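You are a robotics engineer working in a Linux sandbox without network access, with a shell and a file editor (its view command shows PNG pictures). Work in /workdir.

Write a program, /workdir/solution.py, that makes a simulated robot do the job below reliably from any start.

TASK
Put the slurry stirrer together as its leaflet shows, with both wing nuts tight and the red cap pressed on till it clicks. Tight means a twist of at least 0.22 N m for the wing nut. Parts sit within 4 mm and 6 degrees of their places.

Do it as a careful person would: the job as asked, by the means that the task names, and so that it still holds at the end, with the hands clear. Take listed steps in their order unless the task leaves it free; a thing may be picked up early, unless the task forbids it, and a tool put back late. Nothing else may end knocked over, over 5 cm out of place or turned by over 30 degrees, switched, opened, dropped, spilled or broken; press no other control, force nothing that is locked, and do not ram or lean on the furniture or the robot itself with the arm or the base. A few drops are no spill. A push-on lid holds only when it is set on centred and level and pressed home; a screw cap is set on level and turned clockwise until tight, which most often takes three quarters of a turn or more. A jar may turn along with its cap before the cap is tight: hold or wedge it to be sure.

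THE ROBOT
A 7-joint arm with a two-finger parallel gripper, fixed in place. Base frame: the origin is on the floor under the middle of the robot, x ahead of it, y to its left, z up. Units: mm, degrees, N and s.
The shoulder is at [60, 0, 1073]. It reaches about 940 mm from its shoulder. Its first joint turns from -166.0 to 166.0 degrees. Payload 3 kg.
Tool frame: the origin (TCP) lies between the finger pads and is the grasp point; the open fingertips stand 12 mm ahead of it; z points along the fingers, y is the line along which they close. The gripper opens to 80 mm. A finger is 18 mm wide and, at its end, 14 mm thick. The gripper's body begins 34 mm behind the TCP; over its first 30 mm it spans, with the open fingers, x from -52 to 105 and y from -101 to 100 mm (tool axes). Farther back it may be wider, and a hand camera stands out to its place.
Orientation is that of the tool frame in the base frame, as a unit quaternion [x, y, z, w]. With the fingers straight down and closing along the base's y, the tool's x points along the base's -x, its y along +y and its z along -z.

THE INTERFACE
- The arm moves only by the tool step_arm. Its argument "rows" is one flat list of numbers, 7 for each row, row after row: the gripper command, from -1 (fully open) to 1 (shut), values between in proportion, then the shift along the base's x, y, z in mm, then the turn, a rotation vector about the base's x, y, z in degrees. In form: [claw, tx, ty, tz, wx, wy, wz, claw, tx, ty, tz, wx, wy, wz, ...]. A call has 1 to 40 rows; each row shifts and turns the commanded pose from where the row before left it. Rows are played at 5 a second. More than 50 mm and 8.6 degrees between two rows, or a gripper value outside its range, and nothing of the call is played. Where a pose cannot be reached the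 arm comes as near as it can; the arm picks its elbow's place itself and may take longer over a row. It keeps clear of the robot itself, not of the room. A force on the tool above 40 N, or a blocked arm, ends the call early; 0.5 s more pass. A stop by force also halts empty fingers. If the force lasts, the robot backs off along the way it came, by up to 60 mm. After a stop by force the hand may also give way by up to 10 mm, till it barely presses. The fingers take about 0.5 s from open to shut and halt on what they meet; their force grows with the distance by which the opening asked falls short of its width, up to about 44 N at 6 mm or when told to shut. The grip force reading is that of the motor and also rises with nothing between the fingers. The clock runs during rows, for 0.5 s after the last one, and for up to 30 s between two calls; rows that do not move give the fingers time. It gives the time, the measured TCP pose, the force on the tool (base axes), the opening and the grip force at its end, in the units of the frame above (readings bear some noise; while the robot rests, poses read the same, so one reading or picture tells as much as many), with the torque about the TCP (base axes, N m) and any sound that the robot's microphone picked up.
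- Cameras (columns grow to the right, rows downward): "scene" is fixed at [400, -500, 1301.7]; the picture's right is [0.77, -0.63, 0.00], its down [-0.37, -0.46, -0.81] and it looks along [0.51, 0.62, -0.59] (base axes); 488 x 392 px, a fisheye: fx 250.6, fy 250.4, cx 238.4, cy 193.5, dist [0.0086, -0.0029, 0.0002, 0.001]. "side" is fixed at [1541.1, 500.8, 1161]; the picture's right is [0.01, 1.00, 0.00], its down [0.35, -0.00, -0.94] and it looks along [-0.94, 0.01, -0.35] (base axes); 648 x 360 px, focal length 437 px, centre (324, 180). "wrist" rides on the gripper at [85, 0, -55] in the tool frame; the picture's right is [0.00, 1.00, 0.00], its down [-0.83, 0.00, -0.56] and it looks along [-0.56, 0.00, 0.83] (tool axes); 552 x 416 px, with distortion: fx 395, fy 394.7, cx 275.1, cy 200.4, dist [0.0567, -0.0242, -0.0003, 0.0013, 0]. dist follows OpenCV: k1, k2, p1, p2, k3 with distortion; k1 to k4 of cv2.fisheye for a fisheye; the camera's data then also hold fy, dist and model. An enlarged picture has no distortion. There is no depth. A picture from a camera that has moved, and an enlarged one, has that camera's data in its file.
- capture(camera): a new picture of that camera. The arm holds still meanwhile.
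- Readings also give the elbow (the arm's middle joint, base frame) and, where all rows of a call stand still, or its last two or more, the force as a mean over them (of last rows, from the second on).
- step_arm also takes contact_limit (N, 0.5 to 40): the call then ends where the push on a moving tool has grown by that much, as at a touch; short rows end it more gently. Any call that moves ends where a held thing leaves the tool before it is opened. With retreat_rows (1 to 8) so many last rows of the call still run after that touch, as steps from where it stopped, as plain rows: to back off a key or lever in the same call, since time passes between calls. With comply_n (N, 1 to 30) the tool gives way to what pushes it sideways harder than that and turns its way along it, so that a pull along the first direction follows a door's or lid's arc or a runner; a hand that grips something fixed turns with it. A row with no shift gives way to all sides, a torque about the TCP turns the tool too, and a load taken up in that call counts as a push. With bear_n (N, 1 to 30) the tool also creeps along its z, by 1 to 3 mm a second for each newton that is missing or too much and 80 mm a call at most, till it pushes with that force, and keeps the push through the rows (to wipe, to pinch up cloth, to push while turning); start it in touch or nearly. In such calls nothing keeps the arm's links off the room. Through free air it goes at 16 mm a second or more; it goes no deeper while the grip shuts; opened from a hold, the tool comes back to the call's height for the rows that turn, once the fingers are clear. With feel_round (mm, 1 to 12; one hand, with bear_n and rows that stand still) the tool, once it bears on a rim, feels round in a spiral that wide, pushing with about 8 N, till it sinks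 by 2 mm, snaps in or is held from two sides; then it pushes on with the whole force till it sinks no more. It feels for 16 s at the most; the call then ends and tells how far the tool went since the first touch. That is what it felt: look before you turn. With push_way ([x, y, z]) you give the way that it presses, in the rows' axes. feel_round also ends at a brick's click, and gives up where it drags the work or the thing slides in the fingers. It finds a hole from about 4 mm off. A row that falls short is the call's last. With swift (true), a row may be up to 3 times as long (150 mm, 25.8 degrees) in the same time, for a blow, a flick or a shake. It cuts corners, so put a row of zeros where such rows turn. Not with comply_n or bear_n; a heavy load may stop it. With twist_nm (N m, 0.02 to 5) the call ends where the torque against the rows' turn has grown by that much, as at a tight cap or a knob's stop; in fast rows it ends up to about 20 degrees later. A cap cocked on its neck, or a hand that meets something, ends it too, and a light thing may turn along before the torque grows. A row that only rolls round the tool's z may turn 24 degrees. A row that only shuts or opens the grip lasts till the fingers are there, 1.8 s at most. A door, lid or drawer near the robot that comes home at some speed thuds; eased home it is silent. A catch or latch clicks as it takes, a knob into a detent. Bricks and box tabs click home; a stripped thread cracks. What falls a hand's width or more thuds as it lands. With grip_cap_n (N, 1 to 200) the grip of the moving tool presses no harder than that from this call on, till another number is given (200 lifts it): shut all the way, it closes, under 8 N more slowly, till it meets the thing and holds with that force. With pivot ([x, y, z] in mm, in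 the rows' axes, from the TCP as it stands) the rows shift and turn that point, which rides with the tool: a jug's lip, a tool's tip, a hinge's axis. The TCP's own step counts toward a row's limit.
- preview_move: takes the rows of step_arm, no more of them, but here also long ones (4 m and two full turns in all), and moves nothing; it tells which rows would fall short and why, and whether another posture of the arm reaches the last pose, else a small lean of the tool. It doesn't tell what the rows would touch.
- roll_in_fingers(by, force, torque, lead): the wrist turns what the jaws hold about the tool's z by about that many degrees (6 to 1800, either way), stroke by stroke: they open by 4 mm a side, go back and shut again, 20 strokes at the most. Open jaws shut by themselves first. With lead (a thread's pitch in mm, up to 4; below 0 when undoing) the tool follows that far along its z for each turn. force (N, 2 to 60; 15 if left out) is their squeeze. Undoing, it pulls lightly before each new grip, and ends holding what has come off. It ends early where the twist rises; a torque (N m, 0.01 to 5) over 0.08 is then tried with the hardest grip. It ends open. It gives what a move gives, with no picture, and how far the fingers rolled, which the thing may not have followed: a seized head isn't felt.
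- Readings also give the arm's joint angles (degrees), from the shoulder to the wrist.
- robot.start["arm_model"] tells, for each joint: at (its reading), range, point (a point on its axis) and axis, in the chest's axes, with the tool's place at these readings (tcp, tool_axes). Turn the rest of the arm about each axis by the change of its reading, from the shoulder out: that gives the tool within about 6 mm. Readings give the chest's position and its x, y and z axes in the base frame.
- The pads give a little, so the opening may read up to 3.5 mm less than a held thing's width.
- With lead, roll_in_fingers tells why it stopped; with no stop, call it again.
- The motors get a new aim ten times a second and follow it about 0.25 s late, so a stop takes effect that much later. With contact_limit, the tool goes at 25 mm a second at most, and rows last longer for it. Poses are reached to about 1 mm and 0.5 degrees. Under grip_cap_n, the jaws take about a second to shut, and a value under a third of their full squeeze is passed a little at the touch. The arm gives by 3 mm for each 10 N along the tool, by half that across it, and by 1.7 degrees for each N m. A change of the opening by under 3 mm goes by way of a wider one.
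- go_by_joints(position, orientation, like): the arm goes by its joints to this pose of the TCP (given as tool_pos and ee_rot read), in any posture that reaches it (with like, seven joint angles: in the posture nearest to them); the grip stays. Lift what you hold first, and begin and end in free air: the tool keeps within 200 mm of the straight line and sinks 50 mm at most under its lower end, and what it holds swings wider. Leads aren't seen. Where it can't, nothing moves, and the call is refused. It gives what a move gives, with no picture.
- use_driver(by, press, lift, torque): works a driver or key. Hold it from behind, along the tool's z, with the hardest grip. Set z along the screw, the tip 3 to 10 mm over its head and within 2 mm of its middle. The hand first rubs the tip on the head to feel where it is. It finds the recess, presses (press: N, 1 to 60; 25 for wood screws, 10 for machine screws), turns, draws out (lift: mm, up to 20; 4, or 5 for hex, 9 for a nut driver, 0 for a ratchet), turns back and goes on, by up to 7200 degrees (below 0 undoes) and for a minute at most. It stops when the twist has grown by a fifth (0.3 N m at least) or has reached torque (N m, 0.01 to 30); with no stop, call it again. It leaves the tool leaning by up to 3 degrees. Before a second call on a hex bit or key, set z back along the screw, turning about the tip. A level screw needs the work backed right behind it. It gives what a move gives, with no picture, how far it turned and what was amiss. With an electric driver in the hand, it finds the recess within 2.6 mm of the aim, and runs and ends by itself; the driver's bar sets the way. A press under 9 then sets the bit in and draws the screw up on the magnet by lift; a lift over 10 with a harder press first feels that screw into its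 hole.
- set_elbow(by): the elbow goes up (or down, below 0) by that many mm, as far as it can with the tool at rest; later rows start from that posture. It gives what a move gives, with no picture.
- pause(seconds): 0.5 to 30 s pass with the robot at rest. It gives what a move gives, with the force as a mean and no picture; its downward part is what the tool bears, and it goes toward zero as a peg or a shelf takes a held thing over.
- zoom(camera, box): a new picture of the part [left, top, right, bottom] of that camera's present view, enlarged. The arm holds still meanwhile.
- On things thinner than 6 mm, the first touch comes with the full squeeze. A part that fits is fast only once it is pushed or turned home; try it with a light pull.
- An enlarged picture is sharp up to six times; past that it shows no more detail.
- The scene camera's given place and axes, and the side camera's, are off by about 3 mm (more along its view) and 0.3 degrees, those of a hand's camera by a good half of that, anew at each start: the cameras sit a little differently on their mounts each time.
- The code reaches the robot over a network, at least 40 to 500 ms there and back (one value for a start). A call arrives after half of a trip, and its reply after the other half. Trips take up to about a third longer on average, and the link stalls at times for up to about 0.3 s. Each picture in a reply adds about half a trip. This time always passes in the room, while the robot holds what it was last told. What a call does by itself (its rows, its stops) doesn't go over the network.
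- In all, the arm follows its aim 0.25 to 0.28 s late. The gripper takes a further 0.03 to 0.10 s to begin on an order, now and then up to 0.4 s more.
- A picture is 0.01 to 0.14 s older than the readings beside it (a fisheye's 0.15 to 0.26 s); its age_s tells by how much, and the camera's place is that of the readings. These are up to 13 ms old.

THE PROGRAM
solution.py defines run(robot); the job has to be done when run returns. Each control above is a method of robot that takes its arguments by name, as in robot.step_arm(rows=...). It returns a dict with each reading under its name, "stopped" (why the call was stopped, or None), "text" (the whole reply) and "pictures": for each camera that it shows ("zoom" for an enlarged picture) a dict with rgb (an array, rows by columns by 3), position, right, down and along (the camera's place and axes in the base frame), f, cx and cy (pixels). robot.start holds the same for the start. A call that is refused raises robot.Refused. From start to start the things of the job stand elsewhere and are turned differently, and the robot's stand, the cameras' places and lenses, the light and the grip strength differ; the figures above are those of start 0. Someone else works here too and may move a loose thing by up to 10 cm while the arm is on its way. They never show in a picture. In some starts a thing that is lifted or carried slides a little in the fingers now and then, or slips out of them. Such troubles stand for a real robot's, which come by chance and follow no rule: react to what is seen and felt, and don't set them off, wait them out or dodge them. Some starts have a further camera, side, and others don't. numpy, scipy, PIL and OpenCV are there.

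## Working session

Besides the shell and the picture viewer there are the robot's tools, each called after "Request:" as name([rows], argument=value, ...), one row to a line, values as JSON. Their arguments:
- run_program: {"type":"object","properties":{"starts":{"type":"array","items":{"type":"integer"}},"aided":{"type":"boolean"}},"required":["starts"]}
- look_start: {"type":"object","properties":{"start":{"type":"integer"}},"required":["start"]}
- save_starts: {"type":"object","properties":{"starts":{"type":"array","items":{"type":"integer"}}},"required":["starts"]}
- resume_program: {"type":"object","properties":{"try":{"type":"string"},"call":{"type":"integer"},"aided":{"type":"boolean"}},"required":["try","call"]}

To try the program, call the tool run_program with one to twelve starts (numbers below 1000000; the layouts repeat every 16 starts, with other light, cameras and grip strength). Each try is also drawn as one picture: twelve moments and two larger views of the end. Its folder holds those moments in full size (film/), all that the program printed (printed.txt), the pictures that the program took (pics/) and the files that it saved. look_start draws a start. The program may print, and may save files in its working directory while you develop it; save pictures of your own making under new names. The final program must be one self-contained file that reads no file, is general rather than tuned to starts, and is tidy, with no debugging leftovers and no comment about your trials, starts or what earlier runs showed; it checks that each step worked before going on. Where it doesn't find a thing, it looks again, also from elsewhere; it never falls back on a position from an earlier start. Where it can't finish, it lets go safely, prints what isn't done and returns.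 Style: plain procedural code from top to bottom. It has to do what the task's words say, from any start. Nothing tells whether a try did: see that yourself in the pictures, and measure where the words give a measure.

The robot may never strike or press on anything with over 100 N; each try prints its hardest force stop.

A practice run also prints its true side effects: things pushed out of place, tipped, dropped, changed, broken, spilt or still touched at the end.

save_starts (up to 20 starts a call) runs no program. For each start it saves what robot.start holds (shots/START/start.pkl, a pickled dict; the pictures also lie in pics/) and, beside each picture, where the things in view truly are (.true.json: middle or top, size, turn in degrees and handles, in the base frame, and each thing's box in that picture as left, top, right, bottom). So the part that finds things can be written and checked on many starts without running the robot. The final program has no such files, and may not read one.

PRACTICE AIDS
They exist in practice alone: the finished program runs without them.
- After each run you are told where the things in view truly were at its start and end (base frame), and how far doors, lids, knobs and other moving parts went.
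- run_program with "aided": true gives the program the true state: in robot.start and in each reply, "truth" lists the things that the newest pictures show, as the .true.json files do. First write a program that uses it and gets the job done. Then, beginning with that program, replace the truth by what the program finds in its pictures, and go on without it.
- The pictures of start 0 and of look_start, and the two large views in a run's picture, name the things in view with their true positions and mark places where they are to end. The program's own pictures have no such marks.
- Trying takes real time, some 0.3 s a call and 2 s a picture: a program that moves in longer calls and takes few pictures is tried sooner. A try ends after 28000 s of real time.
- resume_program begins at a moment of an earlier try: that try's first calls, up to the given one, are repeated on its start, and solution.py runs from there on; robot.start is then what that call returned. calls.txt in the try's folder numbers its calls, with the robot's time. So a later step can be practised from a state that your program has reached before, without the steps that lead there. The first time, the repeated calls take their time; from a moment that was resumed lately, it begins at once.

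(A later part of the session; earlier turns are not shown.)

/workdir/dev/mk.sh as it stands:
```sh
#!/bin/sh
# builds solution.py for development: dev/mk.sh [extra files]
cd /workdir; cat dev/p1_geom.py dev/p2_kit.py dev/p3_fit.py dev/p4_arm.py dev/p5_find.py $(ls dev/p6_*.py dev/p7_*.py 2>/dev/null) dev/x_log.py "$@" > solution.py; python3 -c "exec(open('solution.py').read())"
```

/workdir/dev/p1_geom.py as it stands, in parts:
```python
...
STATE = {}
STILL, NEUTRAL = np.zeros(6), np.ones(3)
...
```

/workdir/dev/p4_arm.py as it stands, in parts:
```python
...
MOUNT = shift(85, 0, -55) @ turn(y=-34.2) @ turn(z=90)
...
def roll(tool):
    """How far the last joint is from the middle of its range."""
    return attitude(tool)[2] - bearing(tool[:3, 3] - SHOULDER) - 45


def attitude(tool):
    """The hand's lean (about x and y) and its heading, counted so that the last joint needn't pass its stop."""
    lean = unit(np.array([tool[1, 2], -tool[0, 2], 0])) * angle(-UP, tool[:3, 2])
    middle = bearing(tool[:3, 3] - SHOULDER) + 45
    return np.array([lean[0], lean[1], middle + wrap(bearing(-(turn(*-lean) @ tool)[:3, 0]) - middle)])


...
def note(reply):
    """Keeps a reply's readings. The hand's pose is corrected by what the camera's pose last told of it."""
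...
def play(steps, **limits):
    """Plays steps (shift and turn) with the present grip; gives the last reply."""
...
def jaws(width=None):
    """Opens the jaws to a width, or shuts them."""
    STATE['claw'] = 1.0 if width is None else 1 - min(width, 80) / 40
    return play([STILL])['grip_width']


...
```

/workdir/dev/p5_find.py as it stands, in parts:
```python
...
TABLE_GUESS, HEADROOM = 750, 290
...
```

```bash
cd /workdir; cat dev/p6_plan.py dev/p7_job.py
```

```text
# ---------------------------------------------------------------- choosing holds and places

SPARE = 14


def burden(tool, width, maps):
    """What speaks against a pose of the hand with its jaws that far open: infinite if it cannot be had."""
    hand = body(tool)
    if strain(tool) > 0.97 or hand[:, 2].min() < STATE['floor'] + 3:
        return np.inf
    room, finger_room = clearance(hand, maps), clearance(apply(tool, fingers(round(width))['points']), maps)
    if not room or not finger_room:
        return np.inf
    return 120 / room + 30 / finger_room + 30 * strain(tool)


def holds(name, maps):
    """The ways to take a part as it lies, the best first: (cost, the part's pose in the hand, width)."""
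    pose = STATE['poses'][name]
    points = apply(pose, KIT[name]['model']['points'])
    own, found = relief(points, (2,)), []
    for point, ahead, lines, width, askew, cost in KIT[name]['holds']:
        tips = fingers(round(width + SPARE))['points']
        for line, side, lean in itertools.product(lines, (1, -1), np.arange(-180, 180, 7.5)):
            square = pose @ shift(*point) @ swing([0, 1, 0], side * line) @ turn(y=lean)
            if square[2, 2] > -0.6:
                continue
            slope = np.degrees(np.arcsin(square[2, 1]))
            for ease in {0} | ({min(askew, abs(slope)) * share for share in (0.5, 1)} if abs(slope) > 6 else {0}):
                axis = square[:3, :3].T @ unit(np.cross(UP, square[:3, 1]))
                tool = square @ turn(*axis * ease * np.sign(slope)) @ shift(z=-ahead)
                lift = max(0, points[:, 2].min() + 1.5 - apply(tool, tips)[:, 2].min())
                tool = shift(z=lift) @ tool
                if lift < 8 and clearance(apply(tool, np.concatenate([tips, PALM])), own):
                    again = sum(angle(tool[:3, 0], old[:3, 0]) + angle(tool[:3, 2], old[:3, 2]) < 25
                                for old in STATE['failed'])
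                    total = cost + burden(tool, width + SPARE, maps) + 0.3 * angle(tool[:3, 2], -UP) + 0.3 * ease
                    found.append((total + lift + 40 * again, inv(tool) @ pose, width))
    return sorted((hold for hold in found if hold[0] < np.inf), key=lambda hold: hold[0])


def seat_of(name, heading=0, base=None):
    """The pose in which a part is to be let go; base is the pose of the part that it goes on."""
    under, tip, depth, _ = KIT[name]['seat']
    base = STATE['poses'][under] if base is None else base
    return shift(*(apply(base, tip) - depth * UP)) @ turn(z=bearing(base[:3, 0]) + heading)


def best_seat(name, grip, width, maps):
    """The cost of putting a part on with this grip, and the best heading for it."""
    lean = angle(grip[:3, 2], -UP)
    options = [(np.inf, 0)]
    if lean < (9 if 'nut' in name else 26):
        for heading in KIT[name]['seat'][3]:
            tools = [seat_of(name, heading - a) @ inv(grip) for a in (range(0, 181, 45) if 'nut' in name else [0])]
            if 'nut' not in name or 75 < roll(tools[0]) <= 105:
                cost = max(burden(tool, width + SPARE, maps) for tool in tools)
                options.append((cost + 0.3 * lean + 0.01 * abs(roll(tools[0])), heading))
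    return min(options)


def best_rest(name, grip, width, maps):
    """The cost of setting a part down with this grip, and the best pose for it.

    It is to end upright, or else on its side if it lay upside down, or else as it lay but with room round it.
    """
    model, tips, lay = KIT[name]['model'], fingers(round(width + SPARE))['points'], STATE['taken'][2, :3]
    axis = unit(inv(grip)[:3, 1] * [1, 1, 0])
    tilts = (0, 10, -10, 20, -20, 26, -26) + ((80, -80, 95, -95) if angle(lay, UP) > 125 else ())
    best = (np.inf, None)
    for up in [turn(*axis * tilt)[2, :3] for tilt in tilts] + [lay]:
        pose = laid(model, up)
        tool = pose @ inv(grip)
        if tool[2, 2] > -0.59 or apply(tool, tips)[:, 2].min() < -0.5:
            continue
        for flat, heading in itertools.product(STATE['flats'], range(0, 360, 30)):
            goal = shift(*flat) @ turn(z=heading) @ pose
            cost = angle(up, UP) + 0.3 * angle(tool[:3, 2], -UP)
            if angle(up, UP) > 45:
                cost += 0.3 * angle(goal[:2, 2], (SHOULDER - flat)[:2])
            room = cost < best[0] and clearance(apply(goal, model['points'][::9]), maps)
            if room:
                cost += 400 / room + burden(goal @ inv(grip), width + SPARE, maps)
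                best = min(best, (cost, goal), key=lambda option: option[0])
    return best


def plans(name, maps):
    """Holds with which a part can be put on or else be set down better, the best first: (cost, grip, width, goal)."""
    options = []
    for cost, grip, width in holds(name, maps):
        onward, heading = best_seat(name, grip, width, maps)
        goal = seat_of(name, heading)
        if onward == np.inf and sum(option[0] < cost + 60 for option in options) < 4:
            onward, goal = best_rest(name, grip, width, maps)
            onward += 30
        if onward < np.inf:
            options.append((cost + onward, grip, width, goal))
        if sum(option[0] < cost + 8 for option in options) > 8:
            break
    return sorted(options, key=lambda option: option[0])[:15]


def choose_hold(name):
    """The part's pose in the hand and its width there, for the best hold that the arm reaches.

    Edges are mapped a little too wide, so where room is short the nearest clutter is taken to be that much farther.
    """
    pose = STATE['poses'][name]
    STATE['taken'] = pose
    offsets = (STATE['clutter'] - pose[:3, 3]) * [1, 1, 0]
    away = unit(offsets[np.linalg.norm(offsets, axis=1) < 90].sum(0))
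    for doubt in (0, 4, 7):
        for total, grip, width, goal in plans(name, obstacles(name, doubt * away)):
            if in_reach(pose @ inv(grip)) and in_reach(goal @ inv(grip)):
                print(name, 'hold', width, inv(grip)[:3, 3].round(), 'cost', total, 'doubt', doubt, 'pick', attitude(pose @ inv(grip)).round(), 'place', attitude(goal @ inv(grip)).round(), 'at', apply(inv(STATE['poses']['stand']), goal[:3, 3]).round(), 'tilt', round(angle(goal[:3, 2], UP)))  # DEV
                STATE['goal'] = goal  # DEV
                return grip, width
    raise Trouble('there is no room to take hold of it')


# ---------------------------------------------------------------- taking, carrying and putting on

PITCH, TIGHT, BAR_TOP = 1.25, 0.32, 111.0
SEARCH = [np.zeros(3)] + [apply(turn(z=a), [r, 0, 0]) for r in (1.6, 3.2) for a in (0, 180, 60, 240, 120, 300)]


def track(name, pose, views, spread, axes=np.eye(4), turns=()):
    """Finds a part near a pose; if it isn't right there, then also shifted in the picture and turned as listed."""
    model = KIT[name]['model']
    tries = [refine(model, pose, views, spread, [name], axes)]
    if tries[0][1] < 0.45:
        middle = shift(*apply(pose, model['points'].mean(0))) @ shift(*-axes[:3, 3]) @ axes
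        starts = [pose] + [middle @ turn(*change) @ inv(middle) @ pose for change in turns]
        tries += [refine(model, start, views, spread, [name], axes)
                  for start in slide_to_match(name, model, starts, views[0])[:4]]
    return max(tries, key=lambda item: item[1])


def check_grip():
    """Measures how the held part sits in the fingers."""
    name = STATE['held']
    view = look(apply(STATE['tool'] @ STATE['grip'], KIT[name]['model']['points']), 6)
    turns = [change * size for change in np.eye(3) for size in (-20, -10, 10, 20)]
    pose, score = track(name, view['tool'] @ STATE['grip'], [view], (3, 2, 3, 3, 8, 5), view['tool'], turns)
    print(name, 'in hand', difference(inv(view['tool']) @ pose, STATE['grip']), 'score', score)  # DEV
    if score < 0.25:
        raise Trouble('it does not sit in the fingers as it should')
    STATE['grip'] = inv(view['tool']) @ pose


def reach_for(name, grip, width):
    """Takes a last look at a part from just above, and brings the open jaws round it."""
    jaws(width + SPARE)
    pose = STATE['poses'][name]
    travel(shift(z=55) @ pose @ inv(grip))
    seen, score = track(name, pose, [look(apply(pose, KIT[name]['model']['points']))], (5, 5, 1, 2, 2, 5))
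    change = difference(seen, pose)
    print(name, 'before the grasp', change, 'score', score)  # DEV
    if score < 0.3 or np.abs(change).max() > 8:
        raise Trouble('it is no longer where it was')
    STATE['poses'][name] = seen
    tool = turn(z=change[5]) @ pose @ inv(grip)
    tool[:3, 3] = apply(seen, inv(grip)[:3, 3])
    STATE['failed'].append(tool)
    settle(shift(z=55) @ tool, 0.8)
    if np.abs(difference(shift(z=55) @ tool, STATE['tool'])).max() > 3:
        raise Trouble('the arm does not reach it this way')
    short = feel_to(tool)
    print(name, 'reached, off by', difference(STATE['tool'], tool))  # DEV
    if STATE['reply']['stopped']:
        if short > 8:
            raise Trouble('the hand met something on its way down')
        play([[0, 0, 1, 0, 0, 0]])


def take(name):
    """Picks a part up."""
    grip, width = choose_hold(name)
    reach_for(name, grip, width)
    reading = jaws()
    print(name, 'grasp width', reading, 'of', width, 'force', STATE['reply']['gripper_force'], STATE['reply']['ft_force'])  # DEV
    if not width - 5 < reading < width + 4:
        raise Trouble('the fingers did not close on it as they should')
    STATE['failed'].pop()
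    grip = inv(STATE['tool']) @ STATE['poses'].pop(name)
    if abs(grip[1, 2]) < 0.5:
        grip = swing(grip[:3, 2], grip[:3, 2] * [1, 0, 1]) @ grip
    STATE.update(held=name, grip=grip)
    move(shift(z=30) @ STATE['tool'])
    check_grip()


def let_go():
    """Opens the jaws a little and lifts the hand clear."""
    name, STATE['held'] = STATE['held'], None
    if name:
        STATE['poses'][name] = STATE['tool'] @ STATE['grip']
    jaws(STATE['reply']['grip_width'] + SPARE)
    move(shift(z=60) @ STATE['tool'])


def set_down():
    """Stands the held part on a free, flat spot, or else back where it was taken from."""
    name, grip = STATE['held'], STATE['grip']
    cost, goal = best_rest(name, grip, STATE['reply']['grip_width'], obstacles())
    tool = (STATE['taken'] if goal is None else goal) @ inv(grip)
    travel(shift(z=30) @ tool)
    feel_to(shift(z=-20) @ tool, 3)
    print(name, 'set down; cost', cost, 'lowest', apply(STATE['tool'] @ grip, KIT[name]['model']['points'])[:, 2].min() - STATE['floor'])  # DEV
    let_go()


def aim(name):
    """Hovers over a part's seat and measures both the grip and the seat; gives the hand's pose for the seated part."""
    under, tip, depth, _ = KIT[name]['seat']
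    for _ in range(3):
        grip = STATE['grip']
        cost, heading = best_seat(name, grip, STATE['reply']['grip_width'], obstacles())
        if cost == np.inf:
            break
        travel(shift(z=depth + 25) @ seat_of(name, heading) @ inv(grip))
        check_grip()
        if np.abs(difference(STATE['grip'], grip)).max() > 3:
            continue
        base = STATE['poses'][under]
        if name != 'bowl':
            near = KIT[under]['model']['points'] if name in ('paddle', 'bar') else [tip, np.subtract(tip, 25 * UP)]
            seen, score = refine(KIT[under]['model'], base, [look(apply(base, near))], (2, 2, 0.3, 0.1, 0.1, 1), [under])
            print(name, 'base', under, difference(seat_of(name, heading, seen), seat_of(name, heading)), 'score', score)  # DEV
            if score < 0.22:
                raise Trouble(f'the {under} is no longer where it was')
            base = seen
        return seat_of(name, heading, base) @ inv(STATE['grip'])
    raise Trouble('it has shifted in the fingers')


def insert(name):
    """Lowers the held part on to its seat, feeling round for the way in where it catches."""
    depth = KIT[name]['seat'][2]
    for _ in range(2):
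        tool = aim(name)
        settle(shift(z=depth + 6) @ tool, 0.3)
        for offset in SEARCH:
            goal = shift(*offset) @ tool
            if offset.any():
                move(shift(z=STATE['tool'][2, 3] + 3 - goal[2, 3]) @ goal)
            short = feel_to(shift(z=-7) @ goal) - 7
            print(name, 'insert', offset[:2], 'short', short, 'off', difference(STATE['tool'], tool), STATE['reply']['ft_force'])  # DEV
            if not STATE['reply']['stopped'] or short < -4:
                break
            if short < 2:
                return
        move(shift(z=depth + 20 + tool[2, 3] - STATE['tool'][2, 3]) @ STATE['tool'])
    raise Trouble('it does not go on')


def screwing(degrees, stride):
    """Steps of at most stride degrees that turn clockwise about the vertical and follow the thread down."""
    rows = int(np.ceil(degrees / stride))
    return [[0, 0, -PITCH * degrees / 360 / rows, 0, 0, -degrees / rows]] * rows


def start_thread():
    """Turns the held nut half round on its stud, and tries with a light pull whether the thread holds."""
    pivot = (STATE['tool'] @ STATE['grip'] - STATE['tool'])[:3, 3]
    play([[0, 0, -1.5, 0, 0, 0]])
    print('thread push', STATE['reply']['ft_force'])  # DEV
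    play(screwing(180, 7.5), pivot=[float(number) for number in pivot], twist_nm=0.25)
    print('thread turned', STATE['reply']['ft_force'], STATE['reply']['ft_torque'])  # DEV
    play([[0, 0, 2, 0, 0, 0]] * 2)
    pull = note(STATE['robot'].pause(seconds=1))['ft_force'][2]
    print('thread pull', pull, STATE['reply']['text'].replace('\n', ' | '))  # DEV
    if pull > -1.5:
        raise Trouble('the thread did not catch')
    play([[0, 0, -2.5, 0, 0, 0]])


def twist():
    """The torque with which the held nut resists, as a mean over a moment of rest."""
    return np.mean([note(STATE['robot'].pause(seconds=0.5))['ft_torque'][2] for _ in range(4)])


def tighten():
    """Turns a nut on by small steps, pushing down a little; tells whether it got tight."""
    play([[0, 0, -3, 0, 0, 0]])
    torques = [twist()]
    while torques[-1] < TIGHT and (len(torques) < 4 or torques[-1] > torques[-4] + 0.03):
        play(screwing(4, 4))
        torques.append(twist())
    print('   tighten', np.array(torques), STATE['reply']['grip_width'], STATE['reply']['ft_force'])  # DEV
    play([[0, 0, 3, 0, 0, 0]])
    return max(torques) > TIGHT - 0.04


def run_down(name):
    """Screws a started nut down by half turns, holding it across its wings, until it is tight on the bar."""
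    nut = STATE['poses'][name]
    nut = STATE['poses'][name] = shift(*nut[:3, 3]) @ turn(z=bearing(nut[:3, 0]))
    grips = [inv(turn(z=heading) @ shift(z=21) @ DOWN) for heading in (90, 270)]
    reach_for(name, min(grips, key=lambda grip: abs(roll(nut @ inv(grip)) - 50)), 42)
    for _ in range(18):
        if not 37 < jaws() < 45:
            raise Trouble('the fingers lost the nut')
        far = STATE['tool'][2, 3] - 21 > STATE['floor'] + BAR_TOP + 2.5
        stopped = play(screwing(roll(STATE['tool']) + 90, 22.5 if far else 7.5), twist_nm=0.13)['stopped']
        print('stroke', far, 'w', STATE['reply']['grip_width'], apply(inv(STATE['poses']['stand']), STATE['tool'][:3, 3]), STATE['reply']['ft_force'], STATE['reply']['ft_torque'])  # DEV
        if stopped and tighten():
            return
        jaws(42 + SPARE)
        if roll(STATE['tool']) < -30:
            play([[0, 0, 0, 0, 0, 22.5]] * 8)
    raise Trouble('it does not get tight')


def press_cap():
    """Presses the held cap down until it has clicked."""
    pushed = 0
    while 'snap' not in STATE['heard'] and 'click' not in STATE['heard']:
        if pushed > 20 or STATE['reply']['ft_force'][2] > 28:
            play([[0, 0, pushed, 0, 0, 0]])
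            raise Trouble('it did not click')
        pushed += 1.5
        play([[0, 0, -1.5, 0, 0, 0], STILL])
    play([[0, 0, -2, 0, 0, 0], STILL])
    print('cap pressed', pushed, STATE['reply']['ft_force'])  # DEV
    play([[0, 0, pushed + 2, 0, 0, 0]])


# ---------------------------------------------------------------- checking, and the job as a whole

PLACES = {'bowl': (0, 0, 11.8), 'paddle': (0, 0, 15.5), 'bar': (0, 0, POST_TOP), 'first nut': (-POST_X, 0, BAR_TOP),
          'second nut': (POST_X, 0, BAR_TOP), 'crank': (0, 0, 113.5), 'cap': (0, 0, 129.5)}


def in_place(name, higher=0):
    """Whether a part sits where the leaflet has it, or up to so much higher."""
    if name not in STATE['poses']:
        return False
    pose = inv(STATE['poses']['stand']) @ STATE['poses'][name]
    offset = pose[:3, 3] - PLACES[name]
    return np.linalg.norm(offset - np.clip(offset[2], 0, higher) * UP) < 3.5 and angle(pose[:3, 2], UP) < 5.5


def inspect(name):
    """Looks over the stirrer from two sides and measures its parts anew, the named one too if it is on its seat."""
    stand, views, near = STATE['poses']['stand'], [], []
    pose = STATE['poses'].setdefault(name, seat_of(name))
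    for side in (1, -1):
        other = camera_of(views[0])[:3, 2] if views else None
        if go_and_face(apply(stand, 70 * UP), 320, stand[:3, :3] @ [0.35 * side, 0.6, -1], other=other):
            views.append(look(apply(stand, STAND['points']), 20))
            near.append(look(apply(pose, KIT[name]['model']['points']), 15))
    seen, score = refine(STAND, stand, views, (5, 5, 0.1, 0.01, 0.01, 3), ['stand'])
    print('stand', difference(seen, stand), 'score', score)  # DEV
    if score < 0.3:
        del STATE['poses'][name]
        find_stand()
        raise Trouble('the stand has moved')
    put_stand(seen)
    for part in STATE['seats']:
        found, score = refine(KIT[part]['model'], STATE['poses'][part], views, (2, 2, 0.5, 1, 1, 3), [part])
        print('   ', part, difference(found, STATE['poses'][part]), 'score', score)  # DEV
        if score > 0.3:
            STATE['poses'][part], STATE['seats'][part] = found, inv(seen) @ found
    pose, score = track(name, pose, near, (3, 3, 3, 4, 4, 6), turns=[a * UP for a in range(10, 360, 10)])
    print(name, 'inspected at', apply(inv(seen), pose[:3, 3]), 'tilt', angle(pose[:3, 2], UP), 'yaw', bearing((inv(seen) @ pose)[:3, 0]), 'score', score)  # DEV
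    STATE['poses'][name] = pose
    if score < 0.3:
        del STATE['poses'][name]


def put_on(name):
    """Does the next thing that a part needs; tells whether it is then in its place, and fast if it has to be."""
    if name not in STATE['poses']:
        survey([name])
    if name not in STATE['poses']:
        raise Trouble('it is nowhere to be seen')
    if 'nut' in name and in_place(name, 9):
        run_down(name)
        let_go()
        inspect(name)
        return in_place(name)
    if name != 'cap' and in_place(name):
        return True
    take(name)
    if best_seat(name, STATE['grip'], STATE['reply']['grip_width'], obstacles())[0] == np.inf:
        set_down()
        model = KIT[name]['model']
        pose = examine(name, model, apply(STATE['poses'].pop(name), model['points']).mean(0))
        if pose is not None:
            STATE['poses'][name] = pose
        return False
    STATE['heard'] = ''
    insert(name)
    if 'nut' in name:
        start_thread()
    if name == 'cap':
        press_cap()
    let_go()
    inspect(name)
    return 'nut' not in name and in_place(name)


def free_hand():
    """Sets down what the hand holds, unless that is stuck fast, and lifts the hand clear."""
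    if STATE['held'] and feel_to(shift(z=45) @ STATE['tool'], 6) > -5:
        set_down()
    else:
        let_go()


def persist(step, what, tries):
    """Repeats a step until it tells that it worked; the step learns whether the last try ended in trouble."""
    troubled = False
    for _ in range(tries):
        try:
            if step(troubled):
                return
            troubled = False
        except (Trouble, STATE['robot'].Refused) as trouble:
            print(f'The {what}: {trouble}.')
            troubled = True
    raise Trouble(f'the {what} could not be dealt with')


def get_ready(_):
    find_stand()
    calibrate()
    survey(ORDER)
    return True


def fit_part(name, troubled):
    if troubled:
        free_hand()
        STATE['poses'].pop(name, None)
        inspect(name)
    if not put_on(name):
        return False
    seat = inv(STATE['poses']['stand']) @ STATE['poses'][name]
    yaw = bearing(seat[:3, 0])
    STATE['seats'][name] = seat @ turn(z={'bowl': -yaw, 'paddle': wrap(yaw, 90) - yaw}.get(name, 0))
    put_stand(STATE['poses']['stand'])
    STATE['failed'] = []
    print('DONE', name)  # DEV
    return True


def run(robot):
    STATE.update(robot=robot, mount=MOUNT, bias=np.zeros(6), gains=NEUTRAL, claw=-1.0, held=None, poses={}, seats={},
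                 clutter=np.zeros((0, 3)), floor=TABLE_GUESS, flats=[], failed=[], heard='')
    note(robot.start)
    try:
        persist(get_ready, 'stand', 4)
        for name in ORDER:
            persist(functools.partial(fit_part, name), name, 10)
    except Trouble as trouble:
        print(f'Stopping: {trouble}.')
        for release in (free_hand, let_go):
            with contextlib.suppress(Trouble, robot.Refused):
                release()
    missing = [name for name in ORDER if name not in STATE['seats'] or not in_place(name)]
    print('Not done: ' + ', '.join(missing) if missing else 'The stirrer is put together.')
```

```bash
cd /workdir; ls runs | tail -8; ls runs/018_start7; grep -v " find \| colour " runs/018_start7/out.txt | sed 's/; the commanded pose.*|/|/' | cut -c1-190 | head -110; cat dev/e8.py; cat dev/x_log.py
```

```text
016_start24
016_start25
016_start27
016_start29
016_start30
017_start1
018_start6
018_start7
calls.txt
data.pkl
film
film.png
out.txt
pics
printed.txt
solution.py
  30   40 calibrated [ 0.54 -0.99 -2.9   0.    0.03 -0.14 -0.17 -0.21  3.63  0.18 -0.08  0.09] 0.56
  90  145 bowl hold 7.60 [-0.  0. 52.] cost 11.62 doubt 0 pick [ 0.  0. 90.] place [ 0.  0. 90.] at [ 0. -0. 12.] tilt 0
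  95  170 bowl before the grasp [0.89 0.22 1.02 0.49 0.53 0.13] score 0.43
  97  175 bowl reached, off by [-0.1  -0.5   0.63  0.23  0.09 -0.  ]
  98  176 bowl grasp width 7.30 of 7.60 force 42.20 [-1.6, 0.6, 0.8]
 100  177 bowl in hand [-1.05  0.73  2.2  -1.57 -0.1   0.02] score 0.34
 103  187 bowl in hand [ 0.31 -0.1  -0.78  0.59 -0.   -0.41] score 0.36
 108  194    > stopped in row 5: the force on the tool changed by as much as was asked|  [-0.2, -0.5, 0.4] 7.30
 108  194 bowl insert [0. 0.] short -1.31 off [ 0.43 -0.17 -1.31  0.04  0.18  0.14] [-0.2, -0.5, 0.4]
 117  205 stand [-0.01  0.32 -0.02  0.   -0.   -0.03] score 0.65
 117  205 bowl inspected at [ 0.03 -1.29 11.35] tilt 0.25 yaw 44.87 score 0.58
 117  205 DONE bowl
 119  205 paddle hold 12 [ 0. -0. 94.] cost 7.28 doubt 0 pick [  0.   0. 181.] place [ 0.  0. 90.] at [ 0. -1. 15.] tilt 0
 123  220 paddle before the grasp [-0.29 -0.53  0.2  -0.07  0.04  0.03] score 0.62
 125  224 paddle reached, off by [-0.12 -0.65  1.34  0.24 -0.36  0.15]
 126  225 paddle grasp width 11.40 of 12 force 41.70 [0.2, 0.9, 0.1]
 128  226 paddle in hand [-0.21  0.89 -0.51 -0.19 -0.46  0.03] score 0.60
 131  234 paddle in hand [ 0.97 -0.08 -1.01  0.05  0.57  0.06] score 0.62
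 132  234 paddle base bowl [ 0.11  0.33 -0.17  0.    0.   -0.06] score 0.49
 137  243    > stopped in row 17: the force on the tool changed by as much as was asked|  [-0.5, -0.9, 1.0] 11.40
 137  243 paddle insert [0. 0.] short 1.91 off [-0.2   0.73  1.91  0.14 -0.13 -0.35] [-0.5, -0.9, 1.0]
 146  254 stand [-0.17 -0.12 -0.03  0.   -0.   -0.02] score 0.64
 146  254     bowl [-0.32  0.78  0.08  0.02 -0.12 -0.46] score 0.58
 146  254 paddle inspected at [-1.17 -0.57 15.4 ] tilt 0.14 yaw -0.24 score 0.68
 146  254 DONE paddle
 148  254 bar hold 38 [-92.   0.  14.] cost 52.90 doubt 0 pick [-11. -10. 137.] place [-11. -10. 135.] at [ 0. -0. 97.] tilt 0
 153  272 bar before the grasp [ 0.38  0.37  0.34  0.14 -0.57  0.16] score 0.63
 155  277    > stopped in row 14: the force on the tool changed by as much as was asked|  [0.1, 0.6, 0.5] 51.70
 155  277 bar reached, off by [ 0.81  0.32  0.15  0.24 -0.17 -0.03]
 157  279 bar grasp width 37.80 of 38 force 41.70 [-0.1, 0.4, 0.2]
 159  280 bar in hand [ 1.09 -0.84 -0.17  0.49  0.01  0.21] score 0.61
 162  284 bar in hand [-0.21 -0.05 -0.5   0.02  0.55 -0.06] score 0.75
 163  284 bar base stand [ 0.1  -0.34 -0.05  0.    0.    0.05] score 0.83
 168  292    > stopped in row 14: the force on the tool changed by as much as was asked|  [0.5, -0.2, 0.4] 37.80
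 168  292 bar insert [0. 0.] short -0.16 off [ 0.56  0.84 -0.16 -0.36 -0.28 -0.14] [0.5, -0.2, 0.4]
 177  305 stand [ 0.44  0.31  0.    0.   -0.    0.05] score 0.62
 177  305     bowl [-0.22  0.07  0.36  0.09 -0.12  0.16] score 0.64
 177  305     paddle [-0.4  -0.09  0.08  0.03  0.09 -0.05] score 0.56
 177  305 bar inspected at [-0.77  0.19 96.27] tilt 0.35 yaw -0.21 score 0.73
 177  305 DONE bar
 179  305 first nut hold 42 [-0. -0. 21.] cost 14.48 doubt 0 pick [ 0.  0. 76.] place [ -0.  -0. 180.] at [-102.   -0.  118.] tilt 0
 184  321 first nut before the grasp [ 0.38  0.1  -0.8   0.5  -0.67 -0.44] score 0.62
 185  325    > stopped in row 14: the force on the tool changed by as much as was asked|  [0.3, 0.2, 0.2] 55.80
 185  325 first nut reached, off by [ 0.18 -0.34  0.26  0.   -0.23  0.6 ]
 187  328 first nut grasp width 41.30 of 42 force 41.70 [0.0, 0.3, -0.3]
 189  329 first nut in hand [-0.46  0.06  0.17 -0.11  0.51  0.44] score 0.57
 192  335 first nut in hand [ 0.17  0.02 -0.11 -0.13  0.11 -0.27] score 0.59
 193  335 first nut base stand [-0.36 -0.46  0.09  0.    0.    0.17] score 0.62
 196  339    > stopped in row 4: the force on the tool changed by as much as was asked|  [0.0, -0.4, 1.7] 41.30
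 196  339 first nut insert [0. 0.] short 0.41 off [-0.23  0.37  0.41 -0.03 -0.19 -0.11] [0.0, -0.4, 1.7]
 197  340 thread push [0.0, -0.3, 3.1]
 198  345 thread turned [2.7, -1.1, 2.8] [0.01, 0.09, 0.03]
 200  348 thread pull -4.70 time_s: 347.9 | tool_pos: [410.8, 548.1, 898.9] | ee_rot: [-0.001, 1.0, -0.003, 0.0] | ft_force: [4.4, 2.1, -4.7] | mean force: [4.43, 1.55, -5.11] | ft_torque: [
 210  359 stand [-0.19  0.14  0.02  0.    0.    0.01] score 0.62
 210  359     bowl [-0.16 -0.21  0.3  -0.07 -0.01  0.06] score 0.63
 210  359     paddle [-0.03 -0.06  0.26  0.1  -0.17  0.02] score 0.55
 210  359     bar [-0.05 -0.04 -0.01  0.05 -0.03  0.05] score 0.73
 210  359 first nut inspected at [-101.75   -0.82  118.06] tilt 0.18 yaw 134.75 score 0.60
 214  370 first nut before the grasp [-0.07  0.03 -0.67 -0.05  0.63  0.34] score 0.64
 215  374 first nut reached, off by [-0.19  0.16 -0.58  0.22 -0.33  0.11]
 217  378 stroke True w 41.00 [-100.73   -0.06  137.41] [3.1, -0.1, 0.4] [-0.03, -0.02, -0.05]
 221  385 stroke True w 41.20 [-100.8     0.01  136.81] [4.1, 1.4, -0.3] [0.02, 0.0, -0.03]
 225  393 stroke True w 41.00 [-101.36   -0.13  136.11] [0.5, -0.8, -0.8] [-0.02, -0.01, 0.0]
 229  400 stroke True w 41.10 [-101.29   -0.06  135.31] [3.4, 1.8, -0.8] [-0.04, 0.05, 0.02]
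 233  408 stroke True w 41.30 [-101.29   -0.06  134.41] [3.7, 1.4, 0.3] [0.0, 0.06, -0.01]
 237  419 stroke False w 40.90 [-101.36   -0.13  133.71] [4.9, 1.7, 0.5] [0.14, 0.0, 0.01]
 241  430 stroke False w 40.90 [-101.5    -0.13  133.81] [-0.3, -1.0, -0.2] [0.01, -0.04, 0.01]
 245  442 stroke False w 40.90 [-101.64   -0.27  133.31] [0.4, -0.1, -0.6] [0.0, 0.02, -0.08]
 249  453 stroke False w 41.00 [-101.43   -0.06  133.31] [0.9, 0.6, 0.0] [0.01, 0.01, -0.01]
 253  460 stroke True w 41.30 [-101.64   -0.7   133.71] [-0.1, 0.8, -0.4] [-0.1, -0.02, 0.0]
 257  471 stroke False w 41.10 [-101.57   -0.63  132.51] [0.8, 0.2, -0.5] [0.0, -0.04, 0.0]
 261  478    > stopped in row 4: the torque grew by the amount asked|  [-0.6, 0.8, 1.4] 41.10
 261  478 stroke False w 41.10 [-101.57   -0.63  133.11] [-0.6, 0.8, 1.4] [-0.03, 0.02, 0.01]
 311  533    tighten [0.   0.06 0.1  0.13 0.13 0.15 0.2  0.19 0.22 0.18] 40.80 [0.4, 0.1, 4.4]
 315  537    > stopped in row 2: the torque grew by the amount asked|  [-0.3, 1.4, 0.7] 41.20
 315  537 stroke False w 41.20 [-101.71   -0.06  132.91] [-0.3, 1.4, 0.7] [0.19, -0.05, -0.37]
 340  565    tighten [-0.12  0.12 -0.07 -0.07 -0.19] 38.10 [-0.9, 0.1, 4.3]
 344  570    > stopped in row 3: the held thing left the tool|  [0.0, 3.5, 0.7] 15.60
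 344  570 stroke False w 15.60 [-101.93    0.15  133.31] [0.0, 3.5, 0.7] [0.04, -0.03, -0.1]
 374  603    tighten [-0.04  0.03  0.08  0.07  0.1   0.07] 15.60 [-1.7, -0.2, 5.8]
 377  606 The first nut: the fingers lost the nut.
 386  618 stand [-0.34  1.05  0.01  0.    0.   -0.38] score 0.62
 386  618     bowl [ 0.01 -0.04  0.01 -0.04 -0.    0.1 ] score 0.64
 386  618     paddle [-0.06 -0.13  0.09 -0.12  0.13 -0.02] score 0.56
 386  618     bar [ 0.05 -0.05 -0.1   0.04 -0.02 -0.  ] score 0.73
 386  618 first nut inspected at [-101.66   -5.86  114.97] tilt 1.99 yaw -61.54 score 0.29
 482  777 The first nut: it is nowhere to be seen.
 490  803 stand [ 0.17  0.18  0.01  0.    0.   -0.01] score 0.61
 490  803     bowl [ 0.01 -0.    0.03  0.04 -0.    0.12] score 0.64
 490  803     paddle [-0.01 -0.    0.01 -0.02  0.04  0.05] score 0.55
 490  803     bar [ 0.02  0.01 -0.02  0.02 -0.02  0.01] score 0.73
 490  803 first nut inspected at [-101.73   -5.88  115.11] tilt 1.96 yaw -61.58 score 0.28
 584  952 The first nut: it is nowhere to be seen.
 592  978 stand [-0.22 -0.24  0.    0.   -0.   -0.  ] score 0.61
 592  978     bowl [-0.04  0.05 -0.12 -0.01  0.06  0.33] score 0.65
 592  978     paddle [ 0.21 -0.03 -0.17 -0.1   0.   -0.07] score 0.57
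 592  978     bar [ 0.01 -0.1   0.06 -0.11  0.08 -0.03] score 0.74
 592  978 first nut inspected at [-101.85   -0.41  110.78] tilt 0.13 yaw 119.60 score 0.60
 596  989 first nut before the grasp [-0.18 -0.01 -0.17  0.15  0.56  0.11] score 0.62
 599  995 first nut reached, off by [ 0.03  0.25  0.15  0.12 -0.16  0.15]
 601  998    > stopped in row 2: the torque grew by the amount asked|  [-0.8, 0.4, -0.6] 41.40
 601  998 stroke False w 41.40 [-101.95   -0.24  132.06] [-0.8, 0.4, -0.6] [0.01, -0.02, -0.08]
 636 1036    tighten [-0.07  0.11  0.18  0.17  0.23  0.26  0.2 ] 40.80 [-1.6, -0.8, 7.3]
 640 1040    > stopped in row 2: the torque grew by the amount asked|  [-2.8, -1.0, 2.0] 40.70
 640 1040 stroke False w 40.70 [-102.59    0.39  132.86] [-2.8, -1.0, 2.0] [-0.19, 0.04, -0.28]
 660 1063    tighten [-0.1   0.03 -0.07 -0.21] 38.10 [-1.3, -1.4, 5.9]
 664 1067    > stopped in row 3: the held thing left the tool|  [0.1, -0.7, -0.3] 15.30
 664 1067 stroke False w 15.30 [-101.95   -0.52  132.86] [0.1, -0.7, -0.3] [0.02, 0.03, -0.06]
 689 1095    tighten [-0.03  0.03  0.05  0.05  0.05] 15.30 [0.0, -1.8, 5.5]
 692 1098 The first nut: the fingers lost the nut.
def run(robot):
    STATE.update(robot=robot, mount=MOUNT, bias=np.zeros(6), gains=NEUTRAL, claw=-1.0, held=None, poses={}, seats={},
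                 clutter=np.zeros((0, 3)), floor=TABLE_GUESS, flats=[], failed=[])
    note(robot.start)
    def at(p,a): return shift(*p)@turn(a[0],a[1])@turn(z=a[2])@DOWN
    def rep(g):
        r=STATE['reply']; builtins.print(attitude(g).round(),'roll %.0f'%roll(g),difference(STATE['tool'],g).round(1),r['joint angles'],r['elbow'])
    for a in ([33,-3,230],[33,-3,250],[33,-3,264],[33,-3,272]):
        g=at([466,524,765],a); builtins.print(a,in_reach(g))
    for a in ([33,-3,230],[33,-3,250],[33,-3,264],[33,-3,272],[33,-3,264],[0,0,264],[0,0,100]):
        g=at([466,524,900],a); move(g); rep(g)
    g=at([466,524,900],[33,-3,264]); move(g); rep(g)
    g=at([466,510,830],[33,-3,264]); move(g); rep(g)
    g=at([430,195,900],[0,0,100]); move(g); rep(g)

# ---- development logging
import pickle, sys, time as _time, builtins
np.set_printoptions(suppress=True,precision=2,linewidth=200)
LOG=[]; SEEN={}
def print(*a):
    with open('out.txt','a') as f: f.write('%4d %4.0f '%(getattr(STATE.get('robot'),'n',0),STATE.get('reply',{}).get('time_s',0))+' '.join(('%.2f'%x if isinstance(x,(float,np.floating)) else str(x)) for x in a)+'\n')
class Logged:
    def __init__(s,robot): s.robot=robot; s.start=robot.start; s.n=0
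    def __getattr__(s,n):
        if n!='Refused': s.n+=1
        return getattr(s.robot,n)
    def zoom(s,**k):
        s.n+=1; r=s.robot.zoom(**k); p=r['pictures']['zoom']
        for t in r.get('truth') or []: SEEN[(t['name'],round(t['centre'][0]/15),round(t['centre'][1]/15))]=t
        f=sys._getframe(1); names=[]
        while f and len(names)<6: names.append(f.f_code.co_name); f=f.f_back
        LOG.append(dict(tag=tuple(n for n in names[1:] if not n.startswith('<')),png=cv2.imencode('.jpg',p['rgb'],[cv2.IMWRITE_JPEG_QUALITY,97,cv2.IMWRITE_JPEG_SAMPLING_FACTOR,cv2.IMWRITE_JPEG_SAMPLING_FACTOR_444])[1],pic={a:b for a,b in p.items() if a!='rgb'},jaws=STATE['reply']['grip_width'],t=STATE['reply']['time_s'],truth=r.get('truth'),
            state={k:(dict(STATE[k]) if isinstance(STATE.get(k),dict) else STATE.get(k)) for k in ('poses','seats','held','grip','mount','floor','gains')},n=s.n))
        return r
def dump():
    pickle.dump(dict(log=LOG,seen=list(SEEN.values()),state={k:v for k,v in STATE.items() if k not in('robot','reply')}),open('data.pkl','wb'))
```

```bash
cd /workdir; sed -n 235,275p runs/018_start7/calls.txt | cut -c1-200; cat dev/off.py; cat dev/t_plan.py; cat dev/t_hold.py
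```

```text
235 411.8 s step_arm
236 413.4 s step_arm
237 418.9 s step_arm
238 420.4 s step_arm
239 422.6 s step_arm
240 423.7 s step_arm
241 430.1 s step_arm
242 431.9 s step_arm
243 434.1 s step_arm
244 435.7 s step_arm
245 441.9 s step_arm
246 443.7 s step_arm
247 446.0 s step_arm
248 447.6 s step_arm
249 453.0 s step_arm
250 454.1 s step_arm
251 456.4 s step_arm
252 457.9 s step_arm
253 460.2 s step_arm
254 461.3 s step_arm
255 463.5 s step_arm
256 465.1 s step_arm
257 471.3 s step_arm
258 473.2 s step_arm
259 475.4 s step_arm
260 477.0 s step_arm
261 478.3 s step_arm
262 479.2 s step_arm
263 480.3 s pause
264 481.5 s pause
265 482.6 s pause
266 484.0 s pause
267 484.8 s step_arm
268 486.0 s pause
269 487.1 s pause
270 488.3 s pause
271 489.4 s pause
272 490.2 s step_arm
273 491.4 s pause
274 492.5 s pause
275 493.7 s pause
"""Offline helpers: load(n) -> data with views."""
import pickle,sys,time,os
sys.path.insert(0,'/workdir')
for f in ('p1_geom','p2_kit','p3_fit','p4_arm','p5_find','p6_plan'):
    if os.path.exists(f'/workdir/dev/{f}.py'): exec(compile(open(f'/workdir/dev/{f}.py').read(),f,'exec'))
np.set_printoptions(suppress=True,precision=2,linewidth=200)
STATE.update(mount=MOUNT,held=None,poses={},clutter=np.zeros((0,3)),bias=np.zeros(6))
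def view_of(e):
    p=dict(e['pic']); p['rgb']=cv2.imdecode(e['png'],1)
    c=shift(*p['position']); c[:3,:3]=Rotation.from_matrix(np.c_[p['right'],p['down'],p['along']]).as_matrix()
    v=make_view(p,c@inv(MOUNT),e['jaws']); v['raw']=p['rgb']; v['tag']=e['tag']; return v
def load(n): return pickle.load(open(f'/workdir/data/{n}.pkl','rb'))
def sheet(ims,cols,out,scale=1):
    ims=[cv2.resize(np.ascontiguousarray(i).astype(np.uint8),None,fx=scale,fy=scale,interpolation=cv2.INTER_AREA) for i in ims]
    h=max(i.shape[0] for i in ims); w=max(i.shape[1] for i in ims); rows=-(-len(ims)//cols)
    M=np.zeros((rows*h,cols*w,3),np.uint8)
    for k,i in enumerate(ims):
        if i.ndim==2: i=np.dstack([i]*3)
        M[k//cols*h:k//cols*h+i.shape[0],k%cols*w:k%cols*w+i.shape[1]]=i
    cv2.imwrite('/workdir/v/'+out,M[...,::-1])
def draw(v,model,pose,im=None,col=(0,255,255)):
    im=v['raw'].copy() if im is None else im
    P=inv(camera_of(v))@pose; pts,_=visible_edges(model,P,v,4)
    for u in pixels(v,apply(P,pts)): cv2.circle(im,(int(round(u[0])),int(round(u[1]))),1,col,-1)
    return im
def label(im,t): cv2.putText(im,t,(4,30),0,1.0,(255,255,0),2); return im
def restore(e):
    STATE.update({k:(dict(v) if isinstance(v,dict) else v) for k,v in e['state'].items()})
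def run_data(r): return pickle.load(open(f'/workdir/runs/{r}/data.pkl','rb'))
exec(open('/workdir/dev/off.py').read())
in_reach=lambda g: True
NOM={'bowl':shift(z=11.8),'paddle':shift(z=15.5),'bar':shift(z=97),'first nut':shift(-102,0,111),'second nut':shift(102,0,111),'crank':shift(z=114),'cap':shift(z=129.5)}
_p=print
def print(*a): _p('   ',*[('%.0f'%x if isinstance(x,float) else x) for x in a],end='')
def setup(n):
    st=pickle.load(open(f'/workdir/data/s/{n}.pkl','rb'))['state']; STATE.update(st); STATE['failed']=[]
    P=STATE['poses']
    if n==3: P['bar']=P['stand']@shift(0,-150)@turn(z=2)
    STATE['flats']=[P[k][:3,3] for k in('bowl','paddle','bar') if angle(P[k][:3,2],UP)<6]
    return P,P['stand']
if __name__=='__main__':
  for n in map(int,sys.argv[1:]):
    P,S=setup(n); _p('==',n)
    for name in [k for k in ORDER if k in P]:
        for k in range(3):
            t=time.time()
            try: choose_hold(name)
            except Trouble as e: _p('    ',name,'TROUBLE',e); break
            _p(' %.1fs'%(time.time()-t))
            g=STATE['goal']
            if g[2,3]>S[2,3]+30 or name in('bowl','paddle') and np.linalg.norm(g[:2,3]-S[:2,3])<9: break
            P[name]=g if angle(g[:3,2],UP)>45 else shift(*g[:2,3],S[2,3])@swing(g[:3,2],UP)@shift(*-g[:3,3])@g
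        P[name]=S@NOM[name]
__name__='x'
exec(open('/workdir/dev/t_plan.py').read())
n=int(sys.argv[1]); name=sys.argv[2]; P,S=setup(n)
for k in ORDER[:ORDER.index(name)]: P[k]=S@NOM[k]
_p((inv(S)@P[name]).round(2))
maps=obstacles(name,S[:3,0]*-float((sys.argv+[0])[4])); STATE['lay']=P[name][2,:3]
real=burden
def burden(tool,width,maps): return 0
H=holds(name,maps); burden=real
rows=[]
for cost,grip,width in H:
    t=P[name]@inv(grip); b=body(t); h=maps[2][cells(b)]; k=np.argmax(h-b[:,2]); f=apply(t,fingers(round(width+SPARE))['points'])
    pen=(h-b[:,2])[k]; fp=(maps[2][cells(f)]-f[:,2]).max()
    rows.append((max(pen,fp,STATE['floor']+3-b[:,2].min(),(strain(t)-0.97)*30),'c%.0f w%.0f'%(cost,width),inv(grip)[:3,3].round(),'att',attitude(t).round(),'pen %.0f at'%pen,apply(inv(t),b[k]).round(),apply(inv(S),b[k]).round(),'fing %.0f low %.0f strain %.2f'%(fp,b[:,2].min()-STATE['floor'],strain(t)),'seat %.0f'%best_seat(name,grip,width,maps)[0]))
for r in sorted(rows,key=lambda r:r[0])[:int(sys.argv[3])]: _p('%.0f'%r[0],*r[1:])
C=apply(inv(S),STATE['clutter']); im=np.zeros((500,900,3),np.uint8)
for q in C[np.argsort(C[:,2])]:
    cv2.circle(im,(int(450+q[0]),int(200-q[1])),1,tuple(int(c) for c in cv2.applyColorMap(np.uint8([[np.clip(q[2]*1.7,0,255)]]),cv2.COLORMAP_JET)[0,0]),-1)
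for k,p in P.items():
    for q in apply(inv(S)@p,KIT[k]['model']['points'][::7]): cv2.circle(im,(int(450+q[0]),int(200-q[1])),0,(255,255,255),-1)
cv2.line(im,(450-345,0),(450-345,500),(255,0,255),1)
cv2.imwrite(f'/workdir/v/cl{n}.png',im)
```

```bash
cd /workdir; cat > dev/e9.py <<'EOF'
def run(robot):
    STATE.update(robot=robot, mount=MOUNT, bias=np.zeros(6), gains=NEUTRAL, claw=1.0, held=None, poses={}, seats={},
                 clutter=np.zeros((0, 3)), floor=TABLE_GUESS, flats=[], failed=[], heard='')
    note(robot.start)
    P=builtins.print
    def rep(t):
        r=STATE['reply']; P(t,'yaw %.1f'%attitude(STATE['tool'])[2],r['tool_pos'],'w',r['grip_width'],r['gripper_force'],r['ft_force'],r['ft_torque'],r['stopped'],STATE['heard'][:40])
    def tr():
        r=robot.capture(camera='wrist')
        for t in r.get('truth') or []:
            if 'nut' in t['name'] or 'stand' in t['name']: P('   ',{k:v for k,v in t.items() if k in('name','centre','top','turn','yaw','turn_deg')} if 0 else t)
    rep('start'); P(roll(STATE['tool']))
    jaws(56); rep('open'); tr()
    play([[0,0,-0.8,0,0,90/5]]*5+[STILL]); rep('turned back')
    jaws(); rep('shut')
    for k in range(22):
        play([[0,0,0,0,0,-3],STILL,STILL]); rep('step')
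        if abs(STATE['reply']['ft_torque'][2])>0.5: break
    for k in range(3):
        note(robot.pause(seconds=1)); rep('pause')
    P(STATE['reply']['text'])
    jaws(56); rep('open'); tr()
EOF
dev/mk.sh dev/e9.py
```

```text
(no output)
```

Request:
resume_program(try="runs/018_start7", call=261, aided=true)

```text
start 7: the program ran to its end; ended at 517 s after 31 calls; force stops 0; side effects: none; picture: runs/019_start7/film.png
truly, at the start (base frame, mm): small stirrer bowl middle [330.0, 636.0, 795.0], turned -45.0 degrees; stirrer paddle middle [683.0, 402.0, 820.0], turned -134.0 degrees; bridge bar middle [377.0, 370.0, 766.0], turned -43.0 degrees; crank middle [625.0, 308.0, 782.0], turned 73.0 degrees; wing nut middle [213.0, 421.0, 763.0], turned 166.0 degrees; wing nut middle [159.0, 467.0, 763.0], turned -165.0 degrees; shaft cap middle [348.0, 283.0, 759.0], turned 175.0 degrees
truly, at the end (base frame, mm): small stirrer bowl middle [481.0, 477.0, 807.0], turned -45.0 degrees; stirrer paddle middle [481.0, 477.0, 836.0], turned 134.0 degrees; bridge bar middle [481.0, 477.0, 863.0], turned -46.0 degrees; crank middle [625.0, 308.0, 782.0], turned 73.0 degrees; wing nut middle [410.0, 549.0, 883.0], turned -126.0 degrees; wing nut middle [159.0, 467.0, 763.0], turned -165.0 degrees; shaft cap middle [348.0, 283.0, 759.0], turned 175.0 degrees; stirrer stand middle [482.0, 476.0, 819.0], turned -45.0 degrees; plywood work board middle [447.0, 440.0, 754.0], turned -45.0 degrees; pink serving spoon middle [498.0, 818.0, 757.0], turned 44.0 degrees; low brown carton middle [112.0, 783.0, 797.0], turned 135.0 degrees; shallow starch tray middle [746.0, 766.0, 767.0], turned 130.0 degrees
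 -0.06] None 
step yaw 240.0 [410.1, 548.5, 887.6] w 16.4 41.9 [-1.3, 0.4, -1.0] [0.04, -0.02, 0.02] None 
step yaw 237.0 [410.1, 548.5, 887.6] w 16.0 41.8 [0.0, 0.0, 0.1] [-0.02, 0.01, -0.1] None 
step yaw 234.3 [410.1, 548.5, 887.6] w 15.9 41.6 [0.0, -0.1, -1.1] [-0.02, 0.02, 0.02] None 
step yaw 231.7 [410.1, 548.5, 887.6] w 15.8 42.4 [0.1, -1.0, -0.6] [0.02, 0.03, 0.2] None 
step yaw 228.5 [410.1, 548.5, 887.6] w 15.9 42.1 [0.3, 0.8, -0.3] [-0.08, 0.0, 0.19] None 
step yaw 225.5 [410.1, 548.5, 887.6] w 15.9 42.0 [0.5, 0.0, 1.3] [-0.06, -0.03, 0.2] None 
step yaw 222.6 [410.1, 548.5, 887.6] w 15.9 42.2 [-0.2, 0.8, -0.1] [0.12, -0.01, 0.35] None 
step yaw 219.6 [410.1, 548.5, 887.6] w 16.1 42.2 [-1.0, -1.3, 1.9] [-0.13, 0.03, 0.3] None 
step yaw 216.7 [410.1, 548.5, 887.6] w 16.4 41.1 [0.9, 1.9, -0.2] [-0.06, -0.03, 0.38] None 
step yaw 213.8 [410.2, 548.6, 887.6] w 16.4 42.0 [-0.3, 1.0, 0.3] [-0.24, 0.01, 0.4] None 
step yaw 210.9 [410.2, 548.7, 887.6] w 16.4 41.7 [1.2, -0.7, 0.7] [0.17, 0.14, 0.4] None 
step yaw 208.0 [410.2, 548.7, 887.6] w 16.6 41.8 [0.4, -0.3, 0.9] [-0.27, 0.01, 0.45] None 
step yaw 205.0 [410.2, 548.7, 887.6] w 16.7 41.5 [-0.5, -0.2, 1.1] [-0.31, 0.01, 0.48] None 
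step yaw 202.1 [410.3, 548.7, 887.6] w 17.0 42.2 [0.2, -0.6, 1.3] [0.26, -0.03, 0.6] None 
pause yaw 201.9 [410.3, 548.8, 887.6] w 17.0 42.2 [1.4, 1.2, -0.4] [-0.3, 0.09, 0.47] None 
pause yaw 201.8 [410.3, 548.8, 887.6] w 16.7 41.8 [0.2, -0.1, 0.5] [0.26, -0.07, 0.43] None 
pause yaw 201.7 [410.3, 548.8, 887.6] w 16.7 42.4 [1.7, 0.9, -0.5] [-0.18, 0.04, 0.4] None 
time_s: 515.9
tool_pos: [410.3, 548.8, 887.6]
ee_rot: [0.982, 0.188, 0.003, -0.001]
ft_force: [1.7, 0.9, -0.5]
mean force: [0.54, 0.38, 0.85]
ft_torque: [-0.18, 0.04, 0.4]
grip_width: 16.7
gripper_force: 42.4
joint angles: [64.8, 30.4, -8.0, 104.3, 5.4, 45.3, -147.6]
elbow: [170.0, 202.5, 1303.0]
chest position: [-0.1, 0.2, 1073.1]
chest axes: [[1.0, 0.0, 0.0], [0.0, 1.0, 0.0], [0.0, 0.0, 1.0]]
open yaw 201.2 [410.3, 548.8, 887.6] w 55.4 0.1 [0.4, -0.3, -0.3] [0.01, -0.03, -0.03] None 
    {'name': 'wing nut', 'centre': [410.0, 549.0, 883.0], 'size': [42.0, 18.0, 26.0], 'yaw': -126.0, 'tilt': 0, 'foot_top_z': [870.0, 896.0]}
    {'name': 'wing nut', 'centre': [159.0, 467.0, 763.0], 'size': [42.0, 18.0, 26.0], 'yaw': -165.0, 'tilt': 0, 'foot_top_z': [750.0, 776.0]}
    {'name': 'stirrer stand', 'centre': [482.0, 476.0, 819.0], 'size': [240.0, 144.0, 120.0], 'yaw': -45.0, 'tilt': 0, 'foot_top_z': [759.0, 879.0]}
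```

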